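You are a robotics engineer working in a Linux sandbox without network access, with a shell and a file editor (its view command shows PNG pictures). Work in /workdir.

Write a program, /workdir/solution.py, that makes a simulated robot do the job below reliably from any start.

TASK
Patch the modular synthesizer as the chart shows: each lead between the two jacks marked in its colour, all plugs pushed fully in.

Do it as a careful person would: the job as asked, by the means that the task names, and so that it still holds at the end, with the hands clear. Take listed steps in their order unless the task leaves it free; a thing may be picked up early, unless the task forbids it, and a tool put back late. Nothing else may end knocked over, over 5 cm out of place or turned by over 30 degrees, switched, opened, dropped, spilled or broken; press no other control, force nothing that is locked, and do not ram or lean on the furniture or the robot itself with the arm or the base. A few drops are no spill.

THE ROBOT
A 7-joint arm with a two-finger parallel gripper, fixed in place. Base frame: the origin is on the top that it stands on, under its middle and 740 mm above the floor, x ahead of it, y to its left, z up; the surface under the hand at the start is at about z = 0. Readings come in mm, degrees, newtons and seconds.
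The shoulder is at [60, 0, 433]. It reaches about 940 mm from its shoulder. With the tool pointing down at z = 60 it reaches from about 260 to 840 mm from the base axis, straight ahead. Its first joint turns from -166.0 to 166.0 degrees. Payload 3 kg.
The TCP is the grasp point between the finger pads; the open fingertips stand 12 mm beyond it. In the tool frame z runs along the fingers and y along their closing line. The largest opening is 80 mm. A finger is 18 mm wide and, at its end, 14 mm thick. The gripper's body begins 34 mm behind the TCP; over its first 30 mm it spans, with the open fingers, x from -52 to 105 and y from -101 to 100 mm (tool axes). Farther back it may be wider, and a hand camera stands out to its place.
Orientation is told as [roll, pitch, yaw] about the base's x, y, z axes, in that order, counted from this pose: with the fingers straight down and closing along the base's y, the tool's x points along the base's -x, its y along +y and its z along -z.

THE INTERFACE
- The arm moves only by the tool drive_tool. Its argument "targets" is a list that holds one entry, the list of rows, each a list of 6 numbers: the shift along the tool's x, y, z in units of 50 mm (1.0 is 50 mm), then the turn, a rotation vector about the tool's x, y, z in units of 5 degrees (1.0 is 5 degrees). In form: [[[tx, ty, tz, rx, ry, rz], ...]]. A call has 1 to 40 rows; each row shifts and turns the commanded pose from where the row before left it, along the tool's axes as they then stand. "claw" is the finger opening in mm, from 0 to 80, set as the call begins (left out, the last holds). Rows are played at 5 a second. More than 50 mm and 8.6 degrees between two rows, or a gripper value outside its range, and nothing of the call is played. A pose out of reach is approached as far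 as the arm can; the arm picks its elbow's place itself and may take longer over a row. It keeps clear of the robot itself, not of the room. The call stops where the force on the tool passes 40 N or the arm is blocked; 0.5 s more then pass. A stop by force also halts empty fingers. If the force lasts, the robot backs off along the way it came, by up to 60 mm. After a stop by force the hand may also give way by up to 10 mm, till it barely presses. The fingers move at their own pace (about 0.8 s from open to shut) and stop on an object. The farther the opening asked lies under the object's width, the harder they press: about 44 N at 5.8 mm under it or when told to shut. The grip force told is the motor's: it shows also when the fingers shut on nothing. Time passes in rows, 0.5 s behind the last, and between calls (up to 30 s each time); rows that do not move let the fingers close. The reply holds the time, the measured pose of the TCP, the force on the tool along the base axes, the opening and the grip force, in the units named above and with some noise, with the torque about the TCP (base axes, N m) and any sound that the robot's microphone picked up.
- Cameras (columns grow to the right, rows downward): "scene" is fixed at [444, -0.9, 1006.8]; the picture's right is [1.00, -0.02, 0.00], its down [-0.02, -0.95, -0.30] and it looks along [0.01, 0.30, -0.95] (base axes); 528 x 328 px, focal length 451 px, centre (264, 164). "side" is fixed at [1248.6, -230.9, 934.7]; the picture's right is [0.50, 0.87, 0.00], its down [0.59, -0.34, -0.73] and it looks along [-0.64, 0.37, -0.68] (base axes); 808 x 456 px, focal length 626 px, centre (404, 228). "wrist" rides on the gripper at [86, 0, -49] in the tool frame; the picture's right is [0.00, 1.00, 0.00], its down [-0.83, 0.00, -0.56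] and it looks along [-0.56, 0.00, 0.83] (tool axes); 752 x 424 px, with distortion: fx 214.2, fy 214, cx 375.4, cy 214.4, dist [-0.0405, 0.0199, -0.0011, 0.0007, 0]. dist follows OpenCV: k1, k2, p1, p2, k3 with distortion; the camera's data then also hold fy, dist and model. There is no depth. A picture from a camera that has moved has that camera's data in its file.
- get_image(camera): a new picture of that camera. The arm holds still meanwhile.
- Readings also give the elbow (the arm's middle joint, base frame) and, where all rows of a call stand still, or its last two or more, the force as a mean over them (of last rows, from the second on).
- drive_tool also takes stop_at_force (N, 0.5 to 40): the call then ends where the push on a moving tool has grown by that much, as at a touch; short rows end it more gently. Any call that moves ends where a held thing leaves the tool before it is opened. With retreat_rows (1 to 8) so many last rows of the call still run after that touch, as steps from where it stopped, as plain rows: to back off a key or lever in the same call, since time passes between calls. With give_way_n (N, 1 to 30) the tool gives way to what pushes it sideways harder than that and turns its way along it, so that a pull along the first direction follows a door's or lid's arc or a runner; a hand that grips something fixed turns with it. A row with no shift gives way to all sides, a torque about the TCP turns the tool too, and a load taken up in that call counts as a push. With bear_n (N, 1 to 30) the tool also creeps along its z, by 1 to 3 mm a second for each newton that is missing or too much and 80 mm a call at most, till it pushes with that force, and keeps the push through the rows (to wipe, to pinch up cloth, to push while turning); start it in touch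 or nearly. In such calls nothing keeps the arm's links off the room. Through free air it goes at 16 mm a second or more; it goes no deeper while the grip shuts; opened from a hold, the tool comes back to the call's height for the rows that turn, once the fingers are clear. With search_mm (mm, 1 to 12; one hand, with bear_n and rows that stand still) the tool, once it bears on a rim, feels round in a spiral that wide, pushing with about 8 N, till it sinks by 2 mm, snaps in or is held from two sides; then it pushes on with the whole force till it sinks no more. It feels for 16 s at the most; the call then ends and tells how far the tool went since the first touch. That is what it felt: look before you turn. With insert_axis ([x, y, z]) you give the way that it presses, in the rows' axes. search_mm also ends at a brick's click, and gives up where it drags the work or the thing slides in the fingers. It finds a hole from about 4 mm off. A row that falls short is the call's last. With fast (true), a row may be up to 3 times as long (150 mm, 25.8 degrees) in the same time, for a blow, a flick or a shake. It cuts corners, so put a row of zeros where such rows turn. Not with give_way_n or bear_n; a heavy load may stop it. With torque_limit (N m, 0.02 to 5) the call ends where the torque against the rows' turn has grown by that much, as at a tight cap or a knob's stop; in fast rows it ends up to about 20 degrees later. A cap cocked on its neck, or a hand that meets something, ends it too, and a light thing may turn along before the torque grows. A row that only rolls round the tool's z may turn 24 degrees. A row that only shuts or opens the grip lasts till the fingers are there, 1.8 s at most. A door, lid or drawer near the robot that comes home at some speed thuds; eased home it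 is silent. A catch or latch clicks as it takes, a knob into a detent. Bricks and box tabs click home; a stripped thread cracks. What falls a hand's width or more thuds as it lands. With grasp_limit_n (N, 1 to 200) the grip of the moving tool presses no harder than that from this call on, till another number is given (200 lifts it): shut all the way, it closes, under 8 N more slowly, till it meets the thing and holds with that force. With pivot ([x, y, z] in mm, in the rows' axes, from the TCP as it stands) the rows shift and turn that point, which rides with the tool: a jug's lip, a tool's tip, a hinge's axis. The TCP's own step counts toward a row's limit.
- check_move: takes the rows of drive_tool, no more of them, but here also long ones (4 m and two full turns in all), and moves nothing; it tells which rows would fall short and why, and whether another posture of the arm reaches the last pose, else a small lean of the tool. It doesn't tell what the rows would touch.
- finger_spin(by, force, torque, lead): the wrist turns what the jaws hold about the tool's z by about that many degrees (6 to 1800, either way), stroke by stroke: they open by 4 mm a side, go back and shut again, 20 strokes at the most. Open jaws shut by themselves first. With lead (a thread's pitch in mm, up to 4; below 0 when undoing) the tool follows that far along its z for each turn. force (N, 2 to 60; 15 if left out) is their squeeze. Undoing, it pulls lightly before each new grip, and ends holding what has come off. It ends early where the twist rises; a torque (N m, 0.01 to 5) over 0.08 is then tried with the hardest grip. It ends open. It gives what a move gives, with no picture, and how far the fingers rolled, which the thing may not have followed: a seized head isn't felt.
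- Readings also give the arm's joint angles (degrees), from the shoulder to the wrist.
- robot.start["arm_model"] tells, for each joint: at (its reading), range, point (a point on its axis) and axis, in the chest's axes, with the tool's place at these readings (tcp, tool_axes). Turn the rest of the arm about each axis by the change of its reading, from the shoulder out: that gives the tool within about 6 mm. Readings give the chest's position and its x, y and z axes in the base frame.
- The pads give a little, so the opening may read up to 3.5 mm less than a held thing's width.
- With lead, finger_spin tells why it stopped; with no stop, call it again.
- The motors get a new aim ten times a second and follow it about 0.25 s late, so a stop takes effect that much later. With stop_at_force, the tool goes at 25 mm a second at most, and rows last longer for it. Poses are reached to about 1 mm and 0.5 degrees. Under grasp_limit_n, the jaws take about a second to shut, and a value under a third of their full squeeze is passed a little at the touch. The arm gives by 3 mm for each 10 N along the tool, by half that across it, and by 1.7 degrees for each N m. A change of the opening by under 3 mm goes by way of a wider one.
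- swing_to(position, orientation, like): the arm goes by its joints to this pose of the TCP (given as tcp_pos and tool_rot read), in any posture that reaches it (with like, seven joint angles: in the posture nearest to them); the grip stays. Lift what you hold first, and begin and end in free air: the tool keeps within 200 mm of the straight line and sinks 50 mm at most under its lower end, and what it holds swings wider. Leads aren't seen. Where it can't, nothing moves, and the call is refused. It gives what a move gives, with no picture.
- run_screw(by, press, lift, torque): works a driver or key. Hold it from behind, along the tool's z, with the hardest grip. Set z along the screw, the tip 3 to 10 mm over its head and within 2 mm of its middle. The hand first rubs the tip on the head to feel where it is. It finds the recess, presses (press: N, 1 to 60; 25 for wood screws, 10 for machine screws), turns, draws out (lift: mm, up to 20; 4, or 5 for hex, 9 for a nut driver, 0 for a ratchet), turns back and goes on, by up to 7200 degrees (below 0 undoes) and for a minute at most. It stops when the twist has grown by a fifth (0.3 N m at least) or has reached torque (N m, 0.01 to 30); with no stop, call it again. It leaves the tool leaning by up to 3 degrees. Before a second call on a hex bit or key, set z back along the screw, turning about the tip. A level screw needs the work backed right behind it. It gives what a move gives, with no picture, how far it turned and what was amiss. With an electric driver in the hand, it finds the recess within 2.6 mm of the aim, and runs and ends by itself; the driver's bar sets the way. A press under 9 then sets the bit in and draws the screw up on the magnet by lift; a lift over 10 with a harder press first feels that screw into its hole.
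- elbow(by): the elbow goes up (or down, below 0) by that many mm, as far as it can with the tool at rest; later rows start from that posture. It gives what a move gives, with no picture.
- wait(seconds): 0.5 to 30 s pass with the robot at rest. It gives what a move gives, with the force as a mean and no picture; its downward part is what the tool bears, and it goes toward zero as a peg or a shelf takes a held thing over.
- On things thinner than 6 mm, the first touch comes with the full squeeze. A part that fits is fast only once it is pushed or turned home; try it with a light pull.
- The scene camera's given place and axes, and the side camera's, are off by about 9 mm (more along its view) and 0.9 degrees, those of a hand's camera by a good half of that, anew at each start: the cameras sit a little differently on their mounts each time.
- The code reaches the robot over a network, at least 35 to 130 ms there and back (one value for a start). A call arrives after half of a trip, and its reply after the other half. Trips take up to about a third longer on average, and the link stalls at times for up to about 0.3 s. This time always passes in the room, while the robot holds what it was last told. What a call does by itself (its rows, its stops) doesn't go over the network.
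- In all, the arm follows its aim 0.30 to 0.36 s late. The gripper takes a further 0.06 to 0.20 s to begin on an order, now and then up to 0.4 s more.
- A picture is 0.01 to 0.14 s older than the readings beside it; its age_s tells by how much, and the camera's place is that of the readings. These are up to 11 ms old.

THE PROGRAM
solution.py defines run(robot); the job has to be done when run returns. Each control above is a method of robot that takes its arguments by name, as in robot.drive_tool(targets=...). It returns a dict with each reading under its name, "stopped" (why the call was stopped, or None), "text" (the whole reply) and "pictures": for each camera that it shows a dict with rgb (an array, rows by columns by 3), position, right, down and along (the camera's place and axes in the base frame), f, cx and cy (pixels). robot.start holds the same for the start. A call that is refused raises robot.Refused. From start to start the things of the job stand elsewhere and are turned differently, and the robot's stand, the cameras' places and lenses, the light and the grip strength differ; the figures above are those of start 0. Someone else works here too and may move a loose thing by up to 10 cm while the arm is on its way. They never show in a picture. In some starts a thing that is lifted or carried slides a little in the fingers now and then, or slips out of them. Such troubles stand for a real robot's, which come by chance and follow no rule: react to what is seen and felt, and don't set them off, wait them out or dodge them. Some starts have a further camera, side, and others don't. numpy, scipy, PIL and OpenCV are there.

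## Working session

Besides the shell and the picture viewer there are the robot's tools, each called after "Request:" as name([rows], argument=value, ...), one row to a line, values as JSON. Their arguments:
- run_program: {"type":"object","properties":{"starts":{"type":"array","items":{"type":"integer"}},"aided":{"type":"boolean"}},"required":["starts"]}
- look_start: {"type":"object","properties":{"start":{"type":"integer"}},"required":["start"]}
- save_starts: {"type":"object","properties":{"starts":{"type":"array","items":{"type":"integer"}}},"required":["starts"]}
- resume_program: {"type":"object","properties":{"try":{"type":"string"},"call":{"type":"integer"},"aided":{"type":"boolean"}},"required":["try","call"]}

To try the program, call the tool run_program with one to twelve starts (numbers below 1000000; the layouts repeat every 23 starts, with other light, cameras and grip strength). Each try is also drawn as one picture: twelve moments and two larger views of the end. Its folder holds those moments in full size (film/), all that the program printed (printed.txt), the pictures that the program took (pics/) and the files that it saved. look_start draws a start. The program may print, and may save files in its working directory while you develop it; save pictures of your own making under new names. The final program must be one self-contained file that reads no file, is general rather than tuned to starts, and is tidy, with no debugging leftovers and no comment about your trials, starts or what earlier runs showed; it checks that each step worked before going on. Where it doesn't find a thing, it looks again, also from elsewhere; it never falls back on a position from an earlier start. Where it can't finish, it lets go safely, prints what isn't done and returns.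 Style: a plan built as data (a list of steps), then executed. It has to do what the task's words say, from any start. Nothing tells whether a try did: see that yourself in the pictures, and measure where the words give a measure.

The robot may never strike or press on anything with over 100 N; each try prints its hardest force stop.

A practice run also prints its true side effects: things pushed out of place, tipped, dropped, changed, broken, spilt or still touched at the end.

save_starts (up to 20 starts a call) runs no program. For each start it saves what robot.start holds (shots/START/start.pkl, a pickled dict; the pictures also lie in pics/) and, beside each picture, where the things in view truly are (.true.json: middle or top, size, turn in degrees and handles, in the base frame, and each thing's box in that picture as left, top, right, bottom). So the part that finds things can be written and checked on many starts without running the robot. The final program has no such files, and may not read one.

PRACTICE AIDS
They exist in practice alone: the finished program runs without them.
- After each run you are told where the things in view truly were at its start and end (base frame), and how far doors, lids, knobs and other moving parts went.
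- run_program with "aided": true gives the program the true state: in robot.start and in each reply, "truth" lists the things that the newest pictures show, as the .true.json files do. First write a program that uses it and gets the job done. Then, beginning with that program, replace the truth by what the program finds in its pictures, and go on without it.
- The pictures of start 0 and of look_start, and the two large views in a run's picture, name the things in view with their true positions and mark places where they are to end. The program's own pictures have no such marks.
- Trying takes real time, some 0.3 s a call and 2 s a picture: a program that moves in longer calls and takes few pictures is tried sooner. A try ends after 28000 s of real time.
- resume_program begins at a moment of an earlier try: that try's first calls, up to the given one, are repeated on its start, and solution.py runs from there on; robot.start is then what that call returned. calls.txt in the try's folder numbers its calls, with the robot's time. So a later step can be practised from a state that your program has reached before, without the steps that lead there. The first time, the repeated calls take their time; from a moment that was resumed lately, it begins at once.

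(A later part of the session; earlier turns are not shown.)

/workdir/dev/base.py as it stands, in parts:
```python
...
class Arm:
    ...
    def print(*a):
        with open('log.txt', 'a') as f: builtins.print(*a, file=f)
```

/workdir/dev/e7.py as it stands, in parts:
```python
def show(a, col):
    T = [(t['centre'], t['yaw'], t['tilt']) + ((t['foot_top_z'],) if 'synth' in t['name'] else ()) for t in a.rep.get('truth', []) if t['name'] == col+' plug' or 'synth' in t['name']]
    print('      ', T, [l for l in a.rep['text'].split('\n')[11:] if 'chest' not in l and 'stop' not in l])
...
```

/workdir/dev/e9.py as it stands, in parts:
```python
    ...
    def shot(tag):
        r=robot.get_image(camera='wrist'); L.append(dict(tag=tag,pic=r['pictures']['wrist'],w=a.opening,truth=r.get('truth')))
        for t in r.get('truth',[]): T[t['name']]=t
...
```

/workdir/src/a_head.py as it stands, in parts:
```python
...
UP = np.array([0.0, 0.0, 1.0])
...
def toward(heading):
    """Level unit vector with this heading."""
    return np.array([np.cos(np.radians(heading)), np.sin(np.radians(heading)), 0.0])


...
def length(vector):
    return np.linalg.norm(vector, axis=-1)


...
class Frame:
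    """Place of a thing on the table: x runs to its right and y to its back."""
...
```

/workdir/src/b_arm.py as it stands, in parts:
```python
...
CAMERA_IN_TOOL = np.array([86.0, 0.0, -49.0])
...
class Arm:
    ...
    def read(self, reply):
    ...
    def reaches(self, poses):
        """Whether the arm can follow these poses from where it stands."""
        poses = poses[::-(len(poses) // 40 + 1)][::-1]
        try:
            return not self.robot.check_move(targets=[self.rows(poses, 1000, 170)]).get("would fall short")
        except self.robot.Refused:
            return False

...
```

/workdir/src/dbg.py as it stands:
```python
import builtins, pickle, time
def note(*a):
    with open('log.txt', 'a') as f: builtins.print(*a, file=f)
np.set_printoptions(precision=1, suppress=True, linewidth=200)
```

View /workdir/v/a.png

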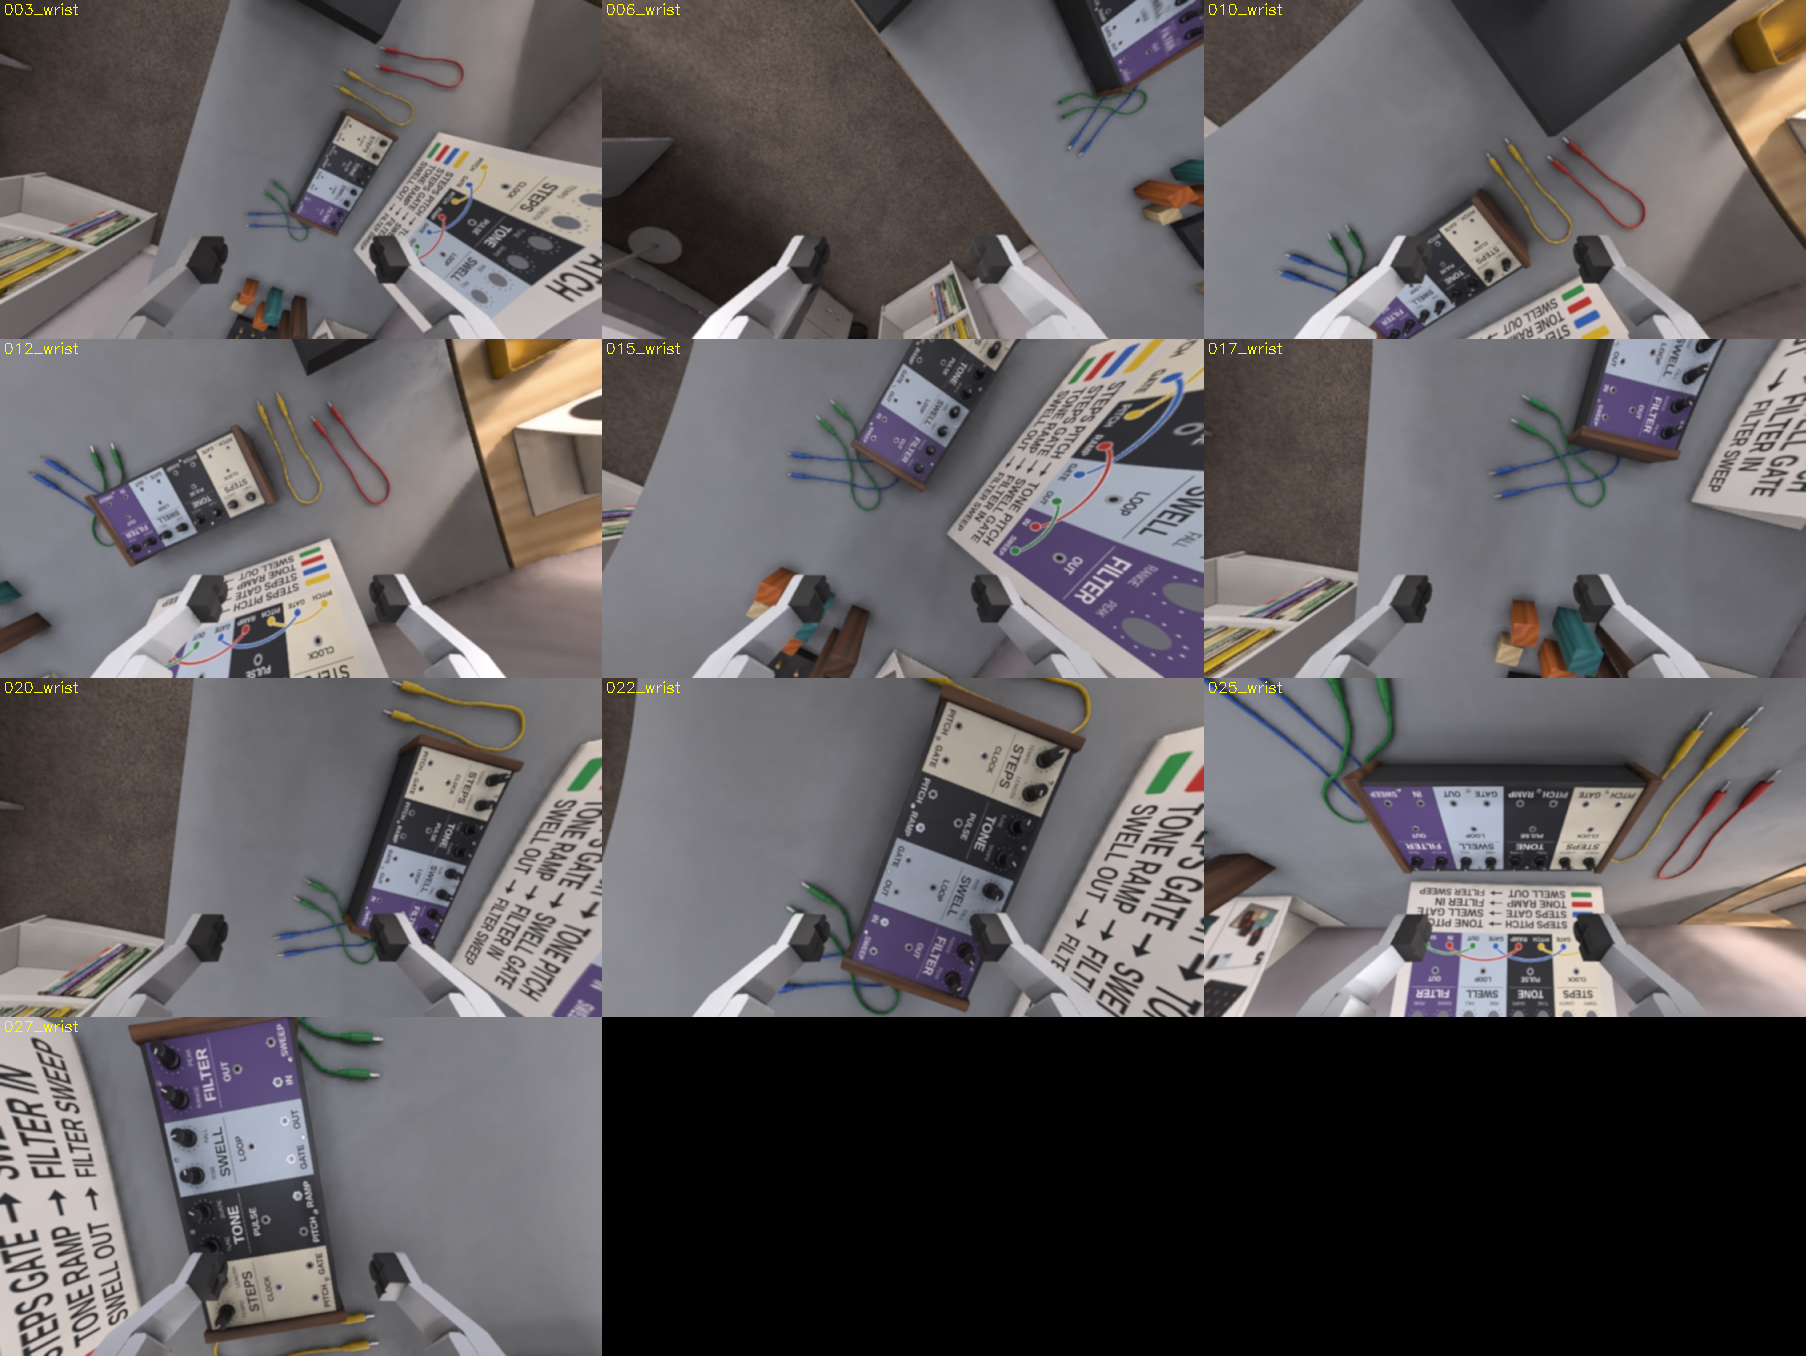

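```bash
cd /workdir; cat > src/c_cam.py <<'E'
# ---------------------------------------------------------------- the hand and its camera

def hand_boxes(opening):
    """The hand as boxes in tool axes (x from, to, y from, to, z from, to), the fingers first."""
    gap = opening / 2
    return np.array([
        [-9.5, 9.5, gap, gap + 14, -10, 12], [-9.5, 9.5, -gap - 14, -gap, -10, 12],
        [-10.5, 10.5, gap + 5, gap + 26, -36, -10], [-10.5, 10.5, -gap - 26, -gap - 5, -36, -10],
        [-22, 22, -101, 101, -55, -35], [-30, 30, -101, 101, -105, -55], [-52, -30, -18, 18, -85, -45],
        [72, 111, -16, 16, -88, -48], [30, 80, -6, 6, -105, -70], [-45, 45, -45, 45, -160, -105],
        [-36, 36, -98, -45, -150, -105], [-12, 12, 45, 100, -135, -105], [-48, 48, -48, 48, -290, -160]])


class Picture:
    """A picture of the wrist camera. `mount` corrects its given data: shift, turn, focal length, centre."""

    def __init__(self, shot, opening, mount):
        self.shot, self.opening = shot, opening
        self.rgb = shot["rgb"].astype(np.float32)
        self.given = Rotation.from_matrix(np.column_stack([shot["right"], shot["down"], shot["along"]]))
        self.correct(mount)

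    def correct(self, mount):
        self.eye = np.array(self.shot["position"]) + self.given.apply(mount[:3])
        self.axes = (self.given * Rotation.from_rotvec(mount[3:6], degrees=True)).as_matrix()
        self.focal = np.array([self.shot["f"], self.shot.get("fy", self.shot["f"])]) * (1 + mount[6] / 100)
        self.centre = np.array([self.shot["cx"], self.shot["cy"]]) + mount[7:9]

    def distorted(self, flat):
        k1, k2, p1, p2, k3 = self.shot.get("dist", np.zeros(5))
        x, y = flat[..., 0], flat[..., 1]
        r2 = np.minimum(x * x + y * y, 5)
        gain = 1 + r2 * (k1 + r2 * (k2 + r2 * k3))
        return np.stack([x * gain + 2 * p1 * x * y + p2 * (r2 + 2 * x * x),
                         y * gain + 2 * p2 * x * y + p1 * (r2 + 2 * y * y)], -1)

    def project(self, points):
        seen = (points - self.eye) @ self.axes
        flat = np.where(seen[..., 2:] > 1, seen[..., :2] / np.maximum(seen[..., 2:], 1), 4)
        return self.distorted(np.clip(flat, -4, 4)) * self.focal + self.centre

    def rays(self, pixels):
        flat = bent = (pixels - self.centre) / self.focal
        for _ in range(12):
            flat = flat + 0.6 * (bent - self.distorted(flat))
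        rays = flat @ self.axes.T[:2] + self.axes[:, 2]
        return rays / length(rays)[..., None]

    def on_plane(self, pixels, point, normal=UP):
        rays = self.rays(pixels)
        return self.eye + rays * ((point - self.eye) @ normal / (rays @ normal))[..., None]

    def sample(self, image, points):
        """Values of an image of this picture's size at the points, and which of the points show."""
        pixels = self.project(points).astype(np.float32)
        shape = pixels.shape[:-1]
        pixels = pixels.reshape(shape[0], -1, 2)
        values = cv2.remap(image, pixels, None, cv2.INTER_LINEAR).reshape(shape + image.shape[2:])
        return values, cv2.remap(self.beside_hand, pixels, None, cv2.INTER_NEAREST).reshape(shape) > 0

    @cached_property
    def beside_hand(self):
        """Mask of the pixels that the hand does not cover."""
        to_camera = np.array([[0, 1, 0], [-0.829, 0, -0.559], [-0.559, 0, 0.829]])
        mask = np.ones(self.rgb.shape[:2], np.uint8)
        boxes = hand_boxes(self.opening)
        for finger in (boxes[[0, 2]], boxes[[1, 3]]):
            corners = np.array([[x, y, z] for box in finger for x in box[:2] for y in box[2:4] for z in box[4:]])
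            corners = self.shot["position"] + self.given.apply((corners - CAMERA_IN_TOOL) @ to_camera.T)
            cv2.fillConvexPoly(mask, cv2.convexHull(self.project(corners).astype(np.int32)), 0)
        mask[int(self.centre[1] + 0.75 * self.focal[1]):] = 0
        return cv2.erode(mask, np.ones((5, 5)), borderValue=0)


E
cat > src/d_panel.py <<'E'
# ---------------------------------------------------------------- the synthesizer and the chart

PANEL_Z = 53.0
MODULE_WIDTH, MODULE_HALF_HEIGHT = 70.0, 64.25
MODULE_COLOURS = np.array([[195, 182, 160], [50, 50, 52], [165, 175, 185], [95, 65, 125]])
JACKS = np.array([[35 * (i - 3.5), -46] for i in range(8)] + [[70 * (i - 1.5), -12] for i in range(4)])


@dataclass(frozen=True)
class Face:
    """A plane that shows the four modules: the panel itself, or its drawing on the chart."""
    middle: tuple
    slope: float
    scale: float

    def axes(self, frame):
        return Rotation.from_euler("x", self.slope, degrees=True).as_matrix().T @ frame.axes

    def to_base(self, frame, spots):
        return frame.to_base(self.middle) + self.scale * spots @ self.axes(frame)[:2]

    def from_pixels(self, frame, picture, pixels):
        middle, axes = frame.to_base(self.middle), self.axes(frame)
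        return (picture.on_plane(pixels, middle, axes[2]) - middle) @ axes[:2].T / self.scale


PANEL = Face((0, 0, PANEL_Z), 0, 1)
DRAWING = Face((0, -25, 152), 65, 1.38)


def likeness(face, frame, pictures):
    """How well the modules' colours show there, in the picture that shows them best (1 at most)."""
    across, up = np.meshgrid(np.linspace(-133, 133, 20), np.linspace(-58, 58, 7))
    spots = np.stack([across.ravel(), up.ravel()], -1)
    colours = np.log(MODULE_COLOURS[(spots[:, 0] // MODULE_WIDTH).astype(int) + 2])
    scores = [0.0]
    for picture in pictures:
        seen, shows = picture.sample(picture.smooth, face.to_base(frame, spots))
        if shows.mean() > 0.6:
            pair = [c[shows] - c[shows].mean(0) for c in (np.log(seen + 5), colours)]
            pair = [(c - 0.6 * c.mean(1, keepdims=True)).ravel() for c in pair]
            scores.append(pair[0] @ pair[1] / (length(pair[0]) * length(pair[1]) + 0.3) * shows.mean() ** 0.3)
    return max(scores)


def find_face(face, pictures):
    """Rough frame of the thing that bears this face, from its purple module; None if it isn't seen."""
    purple_spot = np.array([1.5 * MODULE_WIDTH, 0])
    guesses = []
    for picture in pictures:
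        red, green, blue = np.moveaxis(np.log(picture.smooth + 5), -1, 0)
        purple = ndimage.binary_closing((red - green > 0.08) & (blue - green > 0.3), iterations=3)
        _, _, stats, middles = cv2.connectedComponentsWithStats(purple.astype(np.uint8))
        for pixel in middles[1:][stats[1:, cv2.CC_STAT_AREA] > 250]:
            point = picture.on_plane(pixel, face.middle[2] * UP)
            for yaw in range(-180, 180, 6):
                x, y, _ = point - face.to_base(Frame(0, 0, yaw), purple_spot)
                guesses.append((likeness(face, Frame(x, y, yaw), [picture]), (x, y, yaw), picture))
    fits = [minimize(lambda v: -likeness(face, Frame(*v), [picture]), start, method="Nelder-Mead",
                     options=dict(initial_simplex=start + np.vstack([np.zeros(3), np.diag([10, 10, 4])]),
                                  xatol=0.5, fatol=0.005))
            for _, start, picture in sorted(guesses, key=lambda guess: -guess[0])[:6]]
    best = min(fits, key=lambda fit: fit.fun, default=None)
    return Frame(*best.x) if best and best.fun < -0.7 else None


def module_edges(face):
    """Points on the modules' borders, and for each the direction in which it gets lighter."""
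    edges = [((x * MODULE_WIDTH, y), (way, 0)) for x, way in ((-1, -1), (0, 1), (1, -1))
             for y in np.linspace(-56, 56, 11)]
    modules, way = ((-1.5, 0.5), -1) if face is PANEL else ((-0.5, 1.5), 1)
    edges += [((module * MODULE_WIDTH + x, side * MODULE_HALF_HEIGHT), (0, side * way))
              for module in modules for side in (-1, 1) for x in (-30, -23, -16, -9, 9, 16, 23, 30)]
    return np.array(edges, float).swapaxes(0, 1)


def find_edges(face, frame, picture, reach):
    """The border points that show within `reach` of their expected place, with their true pixels."""
    spots, ways = module_edges(face)
    steps = np.arange(-reach - 3, reach + 3.1, 0.25)
    grid = (spots[:, None, None] + steps[:, None, None] * ways[:, None, None]
            + np.linspace(-3, 3, 5)[:, None] * ways[:, None, None, ::-1])
    grey, shows = picture.sample(picture.rgb.mean(2), face.to_base(frame, grid))
    grey = grey.mean(2)
    rise = ndimage.gaussian_filter1d(grey, max(3, reach / 2), order=1)[:, 12:-12] / (grey.mean(1)[:, None] + 5)
    peak = rise.argmax(1)
    found = np.flatnonzero(shows.all((1, 2)) & (peak > 0) & (peak < rise.shape[1] - 1) & (rise.max(1) > 0.02))
    before, top, after = (rise[found, peak[found] + step] for step in (-1, 0, 1))
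    offsets = steps[12 + peak[found]] + 0.125 * (before - after) / (before - 2 * top + after - 1e-9)
    spots, ways = spots[found], ways[found]
    return spots, ways, picture.project(face.to_base(frame, spots + offsets[:, None] * ways))


def fit_face(face, frame, pictures, mount=None, reaches=(10, 4, 2)):
    """Fits the frame, and the camera's mount if given, to the modules' borders.

    Returns both, and the number of border points for each picture that agree with them.
    """
    def misfits(values):
        parts = []
        for picture, (spots, ways, pixels) in zip(pictures, edges):
            if mount is not None:
                picture.correct(values[4:])
            seen = face.from_pixels(Frame(*values[:3]), picture, pixels)
            parts.append(((seen - spots) * ways).sum(1) - values[3])
        return np.concatenate(parts)

    values = np.r_[frame.x, frame.y, frame.yaw, 0, [] if mount is None else mount]
    spread = np.array([0.3, 4, 4, 5, 0.5, 0.5, 0.5, 0.5, 1.5, 1.5])[:len(values) - 3]
    for reach in reaches:
        edges = [find_edges(face, Frame(*values[:3]), picture, reach) for picture in pictures]
        values = least_squares(lambda v: np.r_[misfits(v) * 10 / reach, v[3:] / spread], values,
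                               loss="soft_l1" if reach > 4 else "cauchy", f_scale=1.5).x
    return Frame(*values[:3]), values[4:], (abs(misfits(values)) < reaches[-1] / 2.5).sum() / len(pictures)


E
python3 - <<'E'
import re
s=open('/workdir/src/c_cam.py').read()
s=s.rstrip('\n')+'''

    @cached_property
    def balanced(self):
        """The picture without its colour cast."""
        pixels = np.log(self.rgb[::4, ::4].reshape(-1, 3) + 1)
        tints = (pixels - pixels.mean(1, keepdims=True))[pixels.mean(1) >= np.percentile(pixels.mean(1), 40)]
        cast = np.zeros(3)
        for width in (0.15, 0.1, 0.05, 0.03):
            cast = np.average(tints, 0, np.exp(-(length(tints - cast) / width) ** 2) + 1e-9)
        return self.rgb / np.exp(cast).astype(np.float32)

    @cached_property
    def smooth(self):
        return cv2.GaussianBlur(self.balanced, None, 2)


'''
open('/workdir/src/c_cam.py','w').write(s)
E
cat > dev/load.py <<'E'
import glob, json, sys
for _f in sorted(glob.glob('/workdir/src/[a-z]_*.py'))+['/workdir/src/dbg.py']: exec(compile(open(_f).read(),_f,'exec'))
def note(*a): pass
def data(s):
    L=pickle.load(open(f'/workdir/data/{s}.pkl','rb')); T={}
    for l in L:
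        for t in l['truth']: T[(t['name'],tuple(np.round(np.array(t['centre'])/4)))]=t
    return [Picture(l['pic'],l['w'],np.zeros(9)) for l in L], list(T.values())
def named(T,n): return [t for t in T if n in t['name']]
def save(name,im): cv2.imwrite('/workdir/v/'+name+'.png',np.clip(im,0,255).astype(np.uint8)[...,::-1] if im.ndim==3 else np.clip(im,0,255).astype(np.uint8))
def tile(ims,c):
    ims=list(ims)
    while len(ims)%c: ims.append(ims[0]*0)
    return np.vstack([np.hstack(ims[i:i+c]) for i in range(0,len(ims),c)])
E
cat > dev/t1.py <<'E'
exec(open('/workdir/dev/load.py').read())
out={}
for s in range(23):
    P,T=data(s); t0=time.time()
    F=find_face(PANEL,P[:2]); t=named(T,'synth')[0]; tr=np.array([*t['centre'][:2],t['yaw']])
    if F is None: print(s,'none'); continue
    l=likeness(PANEL,F,P[:2]); t1=time.time()
    G,m,n=fit_face(PANEL,F,P[2:],np.zeros(9)); out[s]=((G.x,G.y,G.yaw),m)
    print(s,'%.2f'%l,np.array([F.x,F.y,F.yaw])-tr,np.array([G.x,G.y,G.yaw])-tr,m,'%.0f'%n,'%.1f %.1f'%(t1-t0,time.time()-t1))
pickle.dump(out,open('/workdir/data/cal.pkl','wb'))
E
python3 dev/t1.py
```

```text
0 0.88 [-7.3 -8.3 -0.8] [-0.9 -0.4 -0.5] [ 3.8  3.5 -0.4 -0.4 -0.5  0.2  0.2 -1.   0.1] 51 0.2 1.3
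1 0.88 [ 9.4  3.3 -0.9] [-0.9  0.3  0.1] [ 2.9 -9.2  1.7  0.1 -0.4 -0.6 -0.1 -0.4 -0.1] 48 0.1 1.2
2 0.87 [-4.9 -1.9 -0.3] [-0.1 -0.   0.1] [ 1.5  0.4  5.6 -0.4 -0.5 -0.1 -0.2 -0.3 -0.2] 49 0.1 1.0
3 0.89 [-5.1  1.7  0.2] [0.2 0.3 0.4] [-3.5  1.2  4.6  0.   0.3 -0.  -0.  -0.3 -0.1] 48 0.2 1.2
4 0.88 [ 5.  -3.1  0.4] [-0.2  0.9  0.2] [ 2.3 -8.   1.8 -0.4  0.1  0.4  0.  -0.7 -0.3] 49 0.1 1.3
5 0.87 [2.3 1.3 0.3] [-0.  -0.4  0.4] [-5.8 -2.4 -3.6  0.3  0.   0.   0.1 -0.9 -0.4] 54 0.1 1.0
6 0.88 [ 0.2  3.1 -0.4] [-0.5  0.1 -0.4] [-4.8 -0.3 -1.3  0.4 -0.1  0.1  0.2 -0.3 -0.5] 52 0.1 1.1
7 0.89 [ -1.7 -11.6  -0.4] [-1.1  0.3  0.2] [ 3.2 -1.7  8.2 -0.1  0.3 -0.6  0.1 -0.4  0.3] 46 0.2 1.3
8 0.88 [-7.7 -1.1  0.6] [0.3 0.5 0.3] [ 0.1  5.5 -0.1 -0.  -0.6  0.2  0.2 -0.3 -0.3] 49 0.1 1.3
9 0.88 [-0.2 -5.5 -0.6] [ 0.2 -0.1 -0.5] [ 1.1 -2.6  6.  -0.4  0.   0.2 -0.1 -0.6 -0.5] 49 0.1 1.1
10 0.87 [-5.8  4.4 -0.9] [1.  0.1 0.3] [-5.  -1.1 11.5 -0.7 -0.2 -0.2 -0.  -1.1 -0.1] 47 0.1 1.2
11 0.88 [-4.3  6.7  0.6] [-0.2 -0.3  0.5] [-2.6 -0.9 12.6 -0.1 -0.7  0.4 -0.  -0.3 -0.4] 47 0.2 1.3
12 0.88 [ 3.4 -1.6  0. ] [-0.4 -0.6  0.5] [-0.8 -2.2  9.6  0.1  0.2 -0.1 -0.1 -1.1 -1.3] 51 0.2 1.3
13 0.90 [ -0.5 -10.4  -0. ] [ 0.3 -0.6 -0.3] [ 0.9 -4.5  5.  -0.5  0.1 -0.   0.3 -0.7 -0.5] 50 0.2 1.3
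14 0.88 [ 0.7 -9.8 -0.3] [-0.6 -0.1  0.2] [ 5.5  0.6 -1.8 -0.1 -0.1 -0.1  0.  -0.1 -0. ] 50 0.1 1.3
15 0.88 [-4.6 -0.1  0.2] [-0.2 -0.2  0.4] [-6.4  3.9  0.2  0.3  0.   0.2  0.  -1.  -0.3] 51 0.1 1.1
16 0.88 [-4.8 -2.9  0. ] [ 0.1 -0.1  0.4] [ 1.7 -2.6 -4.9 -0.2  0.3 -0.4 -0.2 -0.4 -0.5] 49 0.2 1.0
17 0.88 [ 7.7 -1.3 -1.5] [-0.1  0.5 -0.5] [ 0.6 -2.7  2.5  0.3  0.4 -0.5  0.6 -0.2  0.4] 46 0.2 1.1
18 0.90 [-2.1 -4.6  0.2] [ 0.3 -0.1  0.4] [-1.1 -0.6 -9.1  0.1  0.4  0.2  0.  -1.3 -0.2] 50 0.1 1.2
19 0.88 [  2.  -11.6  -0.2] [ 0.2 -0.1  0.2] [ 4.2 -1.3 -7.7 -0.4  0.2 -0.1  0.1 -1.   0.1] 50 0.2 1.3
20 0.88 [4.4 3.7 0.6] [-0.1 -0.   0.4] [-5.1 -8.3  1.1  0.2  0.2  0.2 -0.2 -1.1 -0.6] 53 0.2 1.2
21 0.87 [ 1.3 -4.7  0.1] [0.1 0.1 0.3] [ 0.6 -0.2  7.7 -0.   0.3 -0.  -0.1 -0.5 -0. ] 50 0.1 1.3
22 0.90 [0.6 1.9 0.5] [0.3 0.4 0.4] [ 0.2 -4.6 -1.5  0.1 -0.3 -0.1 -0.2 -0.5 -0.5] 47 0.1 0.9
```

```bash
cd /workdir; sed -i 's/\[0.3, 4, 4, 5, 0.5, 0.5, 0.5, 0.5, 1.5, 1.5\]/[0.5, 15, 15, 20, 1.5, 1.5, 1.5, 0.5, 1.5, 1.5]/' src/d_panel.py; sed -i 's/self.shot\["cy"\]\]) + mount\[7:9\]/self.shot["cy"]]) - 0.5 + mount[7:9]/' src/c_cam.py; python3 dev/t1.py | cut -d']' -f2-; cat > dev/t2.py <<'E'
exec(open('/workdir/dev/load.py').read())
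C=pickle.load(open('/workdir/data/cal.pkl','rb')); ims=[]
for s in (9,17,20,5):
    P,T=data(s); [p.correct(C[s][1]) for p in P]
    t=named(T,'chart')[0]; F=Frame(*t['centre'][:2],t['yaw'])
    U,V=np.meshgrid(np.arange(-170,170,.5),np.arange(110,-130,-.5))
    best=max(P,key=lambda p:likeness(DRAWING,F,[p]))
    im,sh=best.sample(best.balanced,DRAWING.to_base(F,np.stack([U,V],-1)))
    im[::20,::20]=(255,0,0); im[220,::4]=(255,0,0); im[::4,340]=(255,0,0)
    ims.append(im*(0.6+0.4*sh[...,None]))
save('a',tile(ims,2))
E
python3 dev/t2.py
```

```text
 [-0.9 -0.4 -0.5] [ 3.8  3.5 -0.4 -0.4 -0.5  0.2  0.2 -0.5  0.6] 51 0.2 1.2
 [-0.9  0.3  0.1] [ 2.9 -9.2  1.7  0.1 -0.4 -0.6 -0.1  0.1  0.4] 47 0.2 1.5
 [-0.1 -0.   0.1] [ 1.5  0.4  5.6 -0.4 -0.5 -0.1 -0.2  0.2  0.3] 49 0.1 1.1
 [0.2 0.3 0.4] [-3.5  1.2  4.6  0.   0.3 -0.  -0.   0.2  0.4] 48 0.2 1.1
 [-0.2  0.9  0.2] [ 2.3 -8.   1.8 -0.4  0.1  0.4  0.  -0.2  0.2] 49 0.1 1.2
 [-0.  -0.4  0.4] [-5.9 -2.4 -3.6  0.3  0.   0.   0.1 -0.4  0.1] 53 0.1 1.1
 [-0.5  0.1 -0.4] [-4.8 -0.3 -1.3  0.4 -0.1  0.1  0.2  0.2 -0. ] 52 0.2 1.1
 [-1.1  0.3  0.2] [ 3.2 -1.7  8.2 -0.1  0.3 -0.6  0.1  0.1  0.8] 46 0.2 1.2
 [0.3 0.5 0.3] [ 0.1  5.5 -0.1 -0.  -0.6  0.2  0.2  0.2  0.2] 49 0.1 1.2
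 [ 0.2 -0.1 -0.5] [ 1.1 -2.7  6.  -0.4  0.   0.2 -0.1 -0.1  0. ] 49 0.1 1.2
 [1.  0.2 0.3] [-5.  -1.2 11.5 -0.7 -0.2 -0.2 -0.  -0.6  0.4] 47 0.2 1.5
 [-0.2 -0.3  0.5] [-2.6 -0.9 12.6 -0.1 -0.7  0.4 -0.   0.2  0.1] 47 0.2 1.3
 [-0.4 -0.6  0.5] [-0.8 -2.2  9.6  0.1  0.2 -0.1 -0.1 -0.6 -0.7] 50 0.1 1.2
 [ 0.3 -0.6 -0.3] [ 0.9 -4.5  5.  -0.5  0.1 -0.   0.3 -0.2 -0. ] 50 0.2 1.3
 [-0.6 -0.1  0.2] [ 5.6  0.6 -1.7 -0.1 -0.1 -0.1 -0.   0.4  0.4] 50 0.1 1.3
 [-0.2 -0.2  0.4] [-6.5  3.9  0.2  0.3  0.   0.2  0.  -0.5  0.2] 51 0.1 1.1
 [ 0.1 -0.1  0.4] [ 1.7 -2.6 -4.9 -0.2  0.3 -0.4 -0.2  0.1 -0. ] 49 0.2 1.0
 [-0.1  0.5 -0.5] [ 0.6 -2.7  2.5  0.3  0.4 -0.5  0.6  0.3  0.9] 46 0.2 1.2
 [ 0.3 -0.1  0.4] [-1.1 -0.6 -9.1  0.1  0.4  0.2  0.1 -0.8  0.3] 50 0.1 1.3
 [ 0.2 -0.1  0.2] [ 4.2 -1.3 -7.7 -0.4  0.2 -0.1  0.1 -0.5  0.6] 50 0.1 1.2
 [-0.1 -0.   0.4] [-5.1 -8.4  1.1  0.2  0.2  0.2 -0.2 -0.6 -0.1] 52 0.2 1.2
 [0.1 0.1 0.3] [ 0.6 -0.2  7.7 -0.   0.3 -0.  -0.1  0.   0.4] 50 0.1 1.2
 [0.3 0.5 0.4] [ 0.2 -4.6 -1.5  0.1 -0.3 -0.1 -0.2  0.   0. ] 47 0.1 0.9
```

View /workdir/v/a.png

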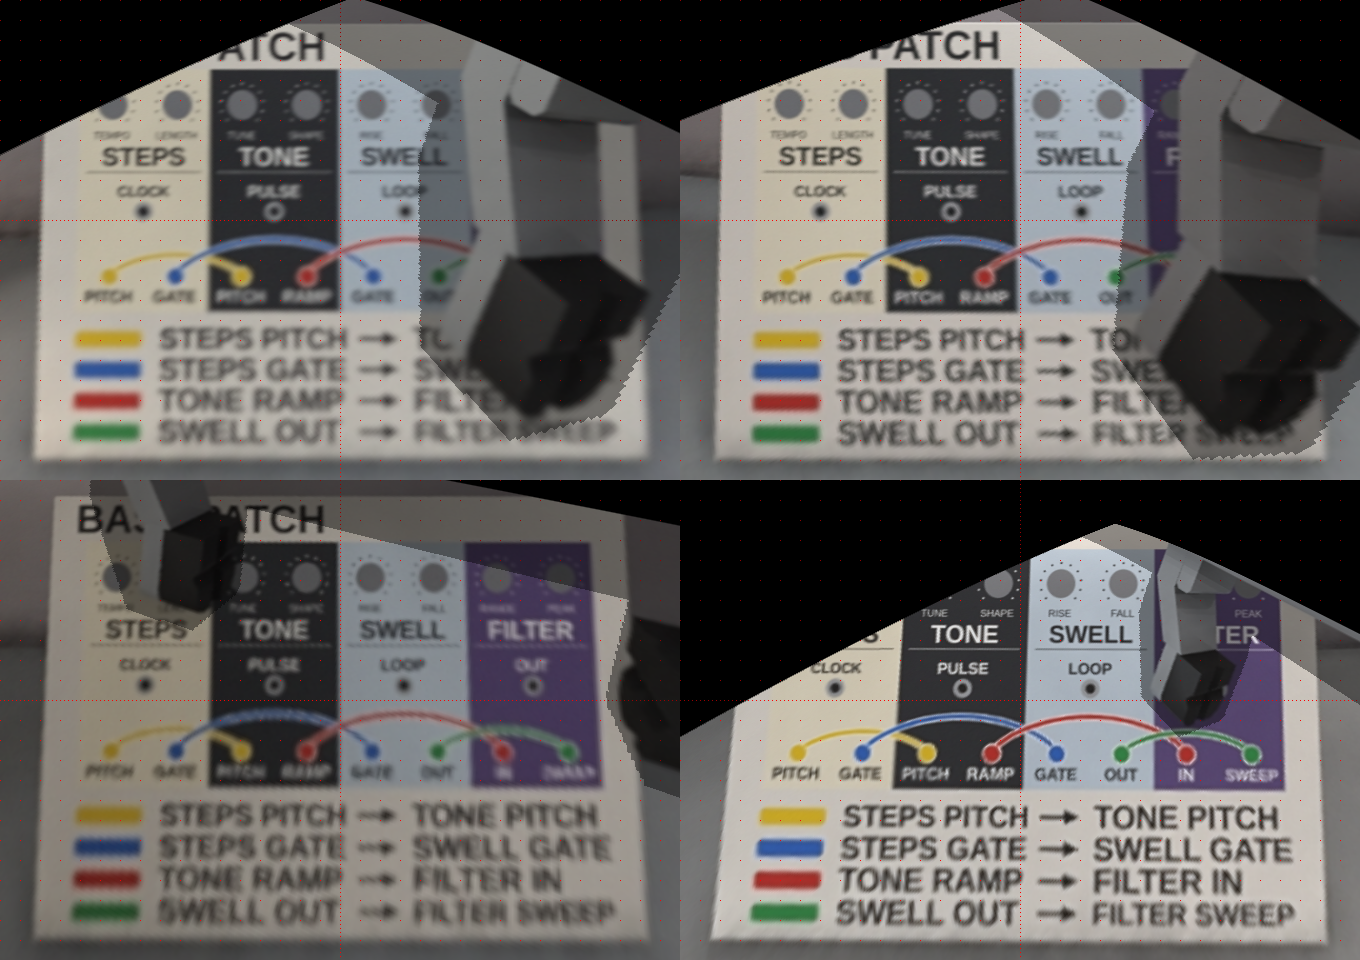

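```bash
cd /workdir; cat > dev/t3.py <<'E'
exec(open('/workdir/dev/load.py').read())
C=pickle.load(open('/workdir/data/cal.pkl','rb')); D=[]
for s in range(23):
    P,T=data(s); [p.correct(C[s][1]) for p in P]
    t=named(T,'chart')
    if t: D.append((Frame(*t[0]['centre'][:2],t[0]['yaw']),[P[i] for i in (3,4,8)]))
v=np.array([-7,168,62,1.34]); mk=lambda v:Face((0,v[0],v[1]),v[2],v[3])
for r in (12,5,2):
    E=[(F,p,find_edges(mk(v),F,p,r)) for F,P in D for p in P]
    f=lambda v:np.concatenate([((mk(v).from_pixels(F,p,e[2])-e[0])*e[1]).sum(1) for F,p,e in E])
    s=least_squares(f,v,loss='soft_l1',f_scale=.5); v=s.x; print(np.round(v,3).tolist(),len(s.fun),np.median(abs(s.fun)))
U,V=np.meshgrid(np.arange(-170,170,.4),np.arange(110,-130,-.4))
A=[p.sample(p.balanced,mk(v).to_base(F,np.stack([U,V],-1))) for F,P in D[:10] for p in P]
im=sum(a*b[...,None] for a,b in A)/(sum(b for a,b in A)[...,None]+1e-6)
im[::25,::25]=(255,0,0); im[275,::4]=(255,0,0); im[::4,425]=(255,0,0)
U,V=np.meshgrid(np.arange(-170,170,.4),np.arange(90,-90,-.4)); A=[]
for s in range(10):
    P,T=data(s); [p.correct(C[s][1]) for p in P]
    A+=[p.sample(p.balanced,PANEL.to_base(Frame(*C[s][0]),np.stack([U,V],-1))) for p in P[7:]]
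im2=sum(a*b[...,None] for a,b in A)/(sum(b for a,b in A)[...,None]+1e-6)
for x,y in JACKS:
    i,j=int(round((90-y)/.4)),int(round((x+170)/.4)); g=im2[i-14:i+15,j-14:j+15].mean(2).astype(np.float32)
    r=cv2.phaseCorrelate(g*cv2.createHanningWindow((29,29),5),(g*cv2.createHanningWindow((29,29),5))[::-1,::-1].copy())[0]
    def cost(o):
        a=ndimage.shift(g,o,order=3)[3:-3,3:-3]; return (a-a[::-1,::-1]).ravel()
    o=least_squares(cost,[0.1,0.1],diff_step=.1).x
    print(x,y,'%.2f %.2f'%((j-o[1])*.4-170,90-(i-o[0])*.4),end=' | ')
save('a',np.vstack([im,im2]))
E
python3 dev/t3.py
```

```text
[-5.237, 164.103, 60.187, 1.32] 1234 0.2886221627165929
[-5.201, 164.134, 60.176, 1.319] 1348 0.2910844854408481
[-5.211, 164.142, 60.194, 1.319] 1378 0.289629640826945
-122.5 -46.0 -122.51 -45.86 | -87.5 -46.0 -87.52 -45.89 | -52.5 -46.0 -52.42 -45.93 | -17.5 -46.0 -17.40 -45.94 | 17.5 -46.0 17.66 -45.79 | 52.5 -46.0 52.67 -45.77 | 87.5 -46.0 87.60 -45.96 | 122.5 -46.0 122.65 -45.95 | -105.0 -12.0 -104.97 -11.82 | -35.0 -12.0 -34.90 -11.99 | 35.0 -12.0 35.13 -11.77 | 105.0 -12.0 105.13 -11.92 | 
```

View /workdir/v/a.png

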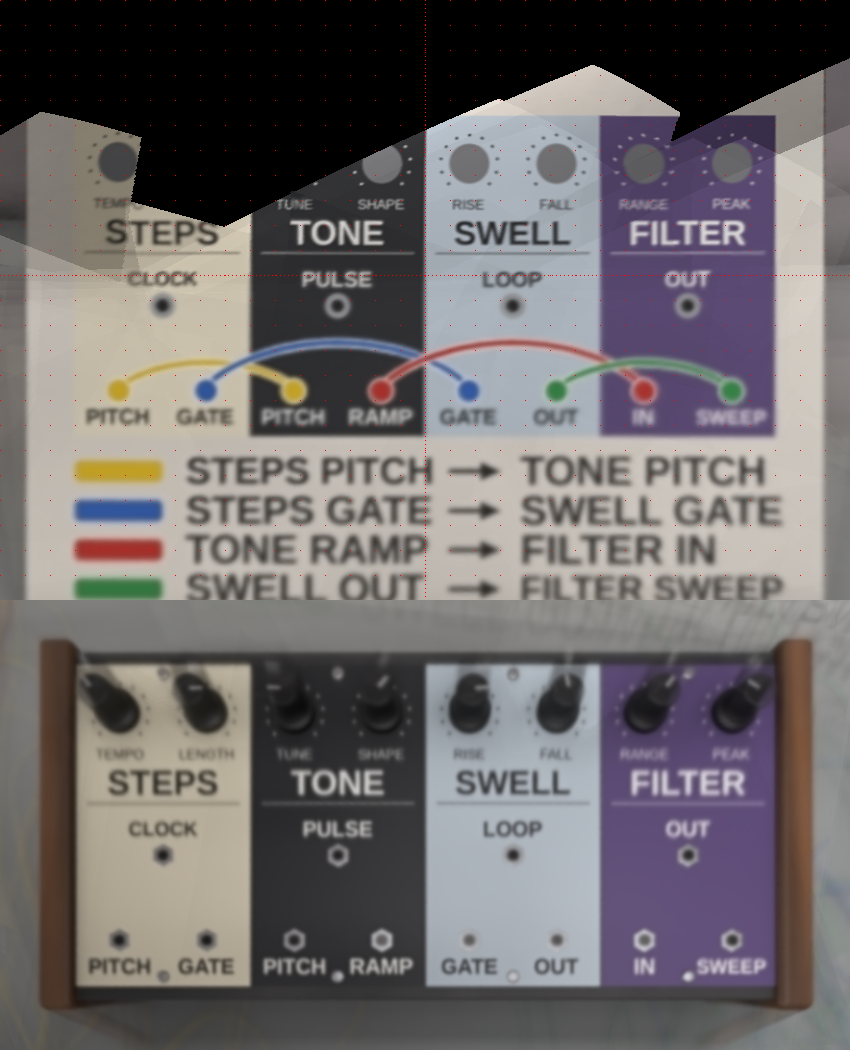

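```bash
cd /workdir; sed -i 's/^DRAWING = .*/DRAWING = Face((0, -5, 164), 60, 1.32)/' src/d_panel.py; cat > dev/t4.py <<'E'
exec(open('/workdir/dev/load.py').read())
C=pickle.load(open('/workdir/data/cal.pkl','rb')); S={}; crops=[]
for s in range(23):
    P,T=data(s); [p.correct(C[s][1]) for p in P]
    pts=[(t['name'],np.array(t['centre'])-3*toward(t['yaw']+90)) for t in named(T,'plug')]+[(t['name'],np.array(t['centre'])) for t in named(T,'block')]
    F=Frame(*C[s][0]); pts+=[('cheek',F.to_base((147,0,50))),('table',F.to_base((0,-270,0))),('cream',F.to_base((-105,-30,53))),('purple',F.to_base((105,-30,53))),('ltblue',F.to_base((35,-30,53)))]
    for n,c in pts:
        p=min(P[2:7],key=lambda p:length((p.eye-c)[:2]))
        v,sh=p.sample(p.balanced,c[None])
        if sh[0]: S.setdefault(n,[]).append(cv2.cvtColor(v[None],cv2.COLOR_RGB2HSV)[0,0]*[1,100,1])
        if 'plug' in n and sh[0] and len(crops)<96:
            crops.append(cv2.resize(cv2.getRectSubPix(p.balanced,(44,44),tuple(p.project(c))),None,fx=2.5,fy=2.5,interpolation=cv2.INTER_CUBIC))
    G=find_face(DRAWING,P[:2]+[P[8]]); t=named(T,'chart')
    if G: G,_,n=fit_face(DRAWING,G,[P[8]]); print(s,np.array([G.x,G.y,G.yaw])-([*t[0]['centre'][:2],t[0]['yaw']] if t else 0),n,end='; ')
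    else: print(s,None)
print()
for n,v in S.items():
    v=np.array(v); v[:,0]=(v[:,0]+30)%360-30; print(n,len(v),np.percentile(v,[0,5,50,95,100],axis=0).T.round().astype(int).tolist())
save('a',tile(crops,12))
E
python3 dev/t4.py
```

```text
0 [265.2 160.5  22.4] 2.0; 1 [-0.5  0.3 -0.1] 18.0; 2 None
3 [-0.4  0.2 -0.3] 26.0; 4 [-0.2  1.4 -0.3] 19.0; 5 None
6 None
7 [-1.2 -0.7 -0.4] 22.0; 8 [0.2 1.6 0. ] 12.0; 9 None
10 [-0.4 -1.1 -0.5] 27.0; 11 [-0.6 48.9  1.9] 7.0; 12 None
13 [-1.3 -0.5  0.1] 12.0; 14 None
15 None
16 [0.4 0.5 0. ] 20.0; 17 [0.2 0.1 0.1] 18.0; 18 [-0.2  0.6 -0.2] 23.0; 19 None
20 [ 0.2  0.3 -0. ] 14.0; 21 None
22 [ 0.9  1.2 -0.3] 23.0; 
yellow plug 46 [[43, 44, 45, 46, 290], [2, 69, 73, 78, 79], [62, 102, 164, 189, 202]]
blue plug 46 [[219, 219, 220, 221, 222], [59, 60, 62, 65, 65], [107, 116, 150, 165, 183]]
red plug 46 [[1, 1, 2, 3, 3], [61, 61, 65, 72, 74], [87, 105, 136, 173, 184]]
green plug 46 [[130, 131, 132, 134, 134], [43, 47, 51, 53, 54], [81, 86, 114, 155, 159]]
teal block 16 [[177, 177, 180, 183, 183], [46, 47, 49, 52, 56], [42, 52, 74, 82, 83]]
orange block 23 [[19, 20, 21, 23, 180], [42, 61, 73, 77, 79], [78, 87, 114, 145, 160]]
cheek 23 [[18, 18, 21, 23, 23], [26, 31, 34, 39, 40], [80, 93, 114, 138, 139]]
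table 23 [[4, 14, 186, 292, 302], [0, 0, 1, 2, 2], [78, 86, 113, 133, 152]]
cream 23 [[38, 38, 42, 47, 49], [7, 11, 14, 15, 16], [150, 171, 219, 241, 248]]
purple 23 [[259, 262, 265, 267, 271], [25, 26, 31, 33, 35], [93, 95, 123, 158, 168]]
ltblue 23 [[207, 207, 210, 214, 215], [7, 7, 8, 10, 10], [153, 161, 198, 245, 249]]
cream block 5 [[36, 36, 37, 37, 37], [31, 31, 33, 35, 35], [146, 153, 188, 192, 192]]
brown block 13 [[19, 19, 21, 22, 22], [33, 35, 42, 48, 49], [43, 45, 56, 72, 73]]
```

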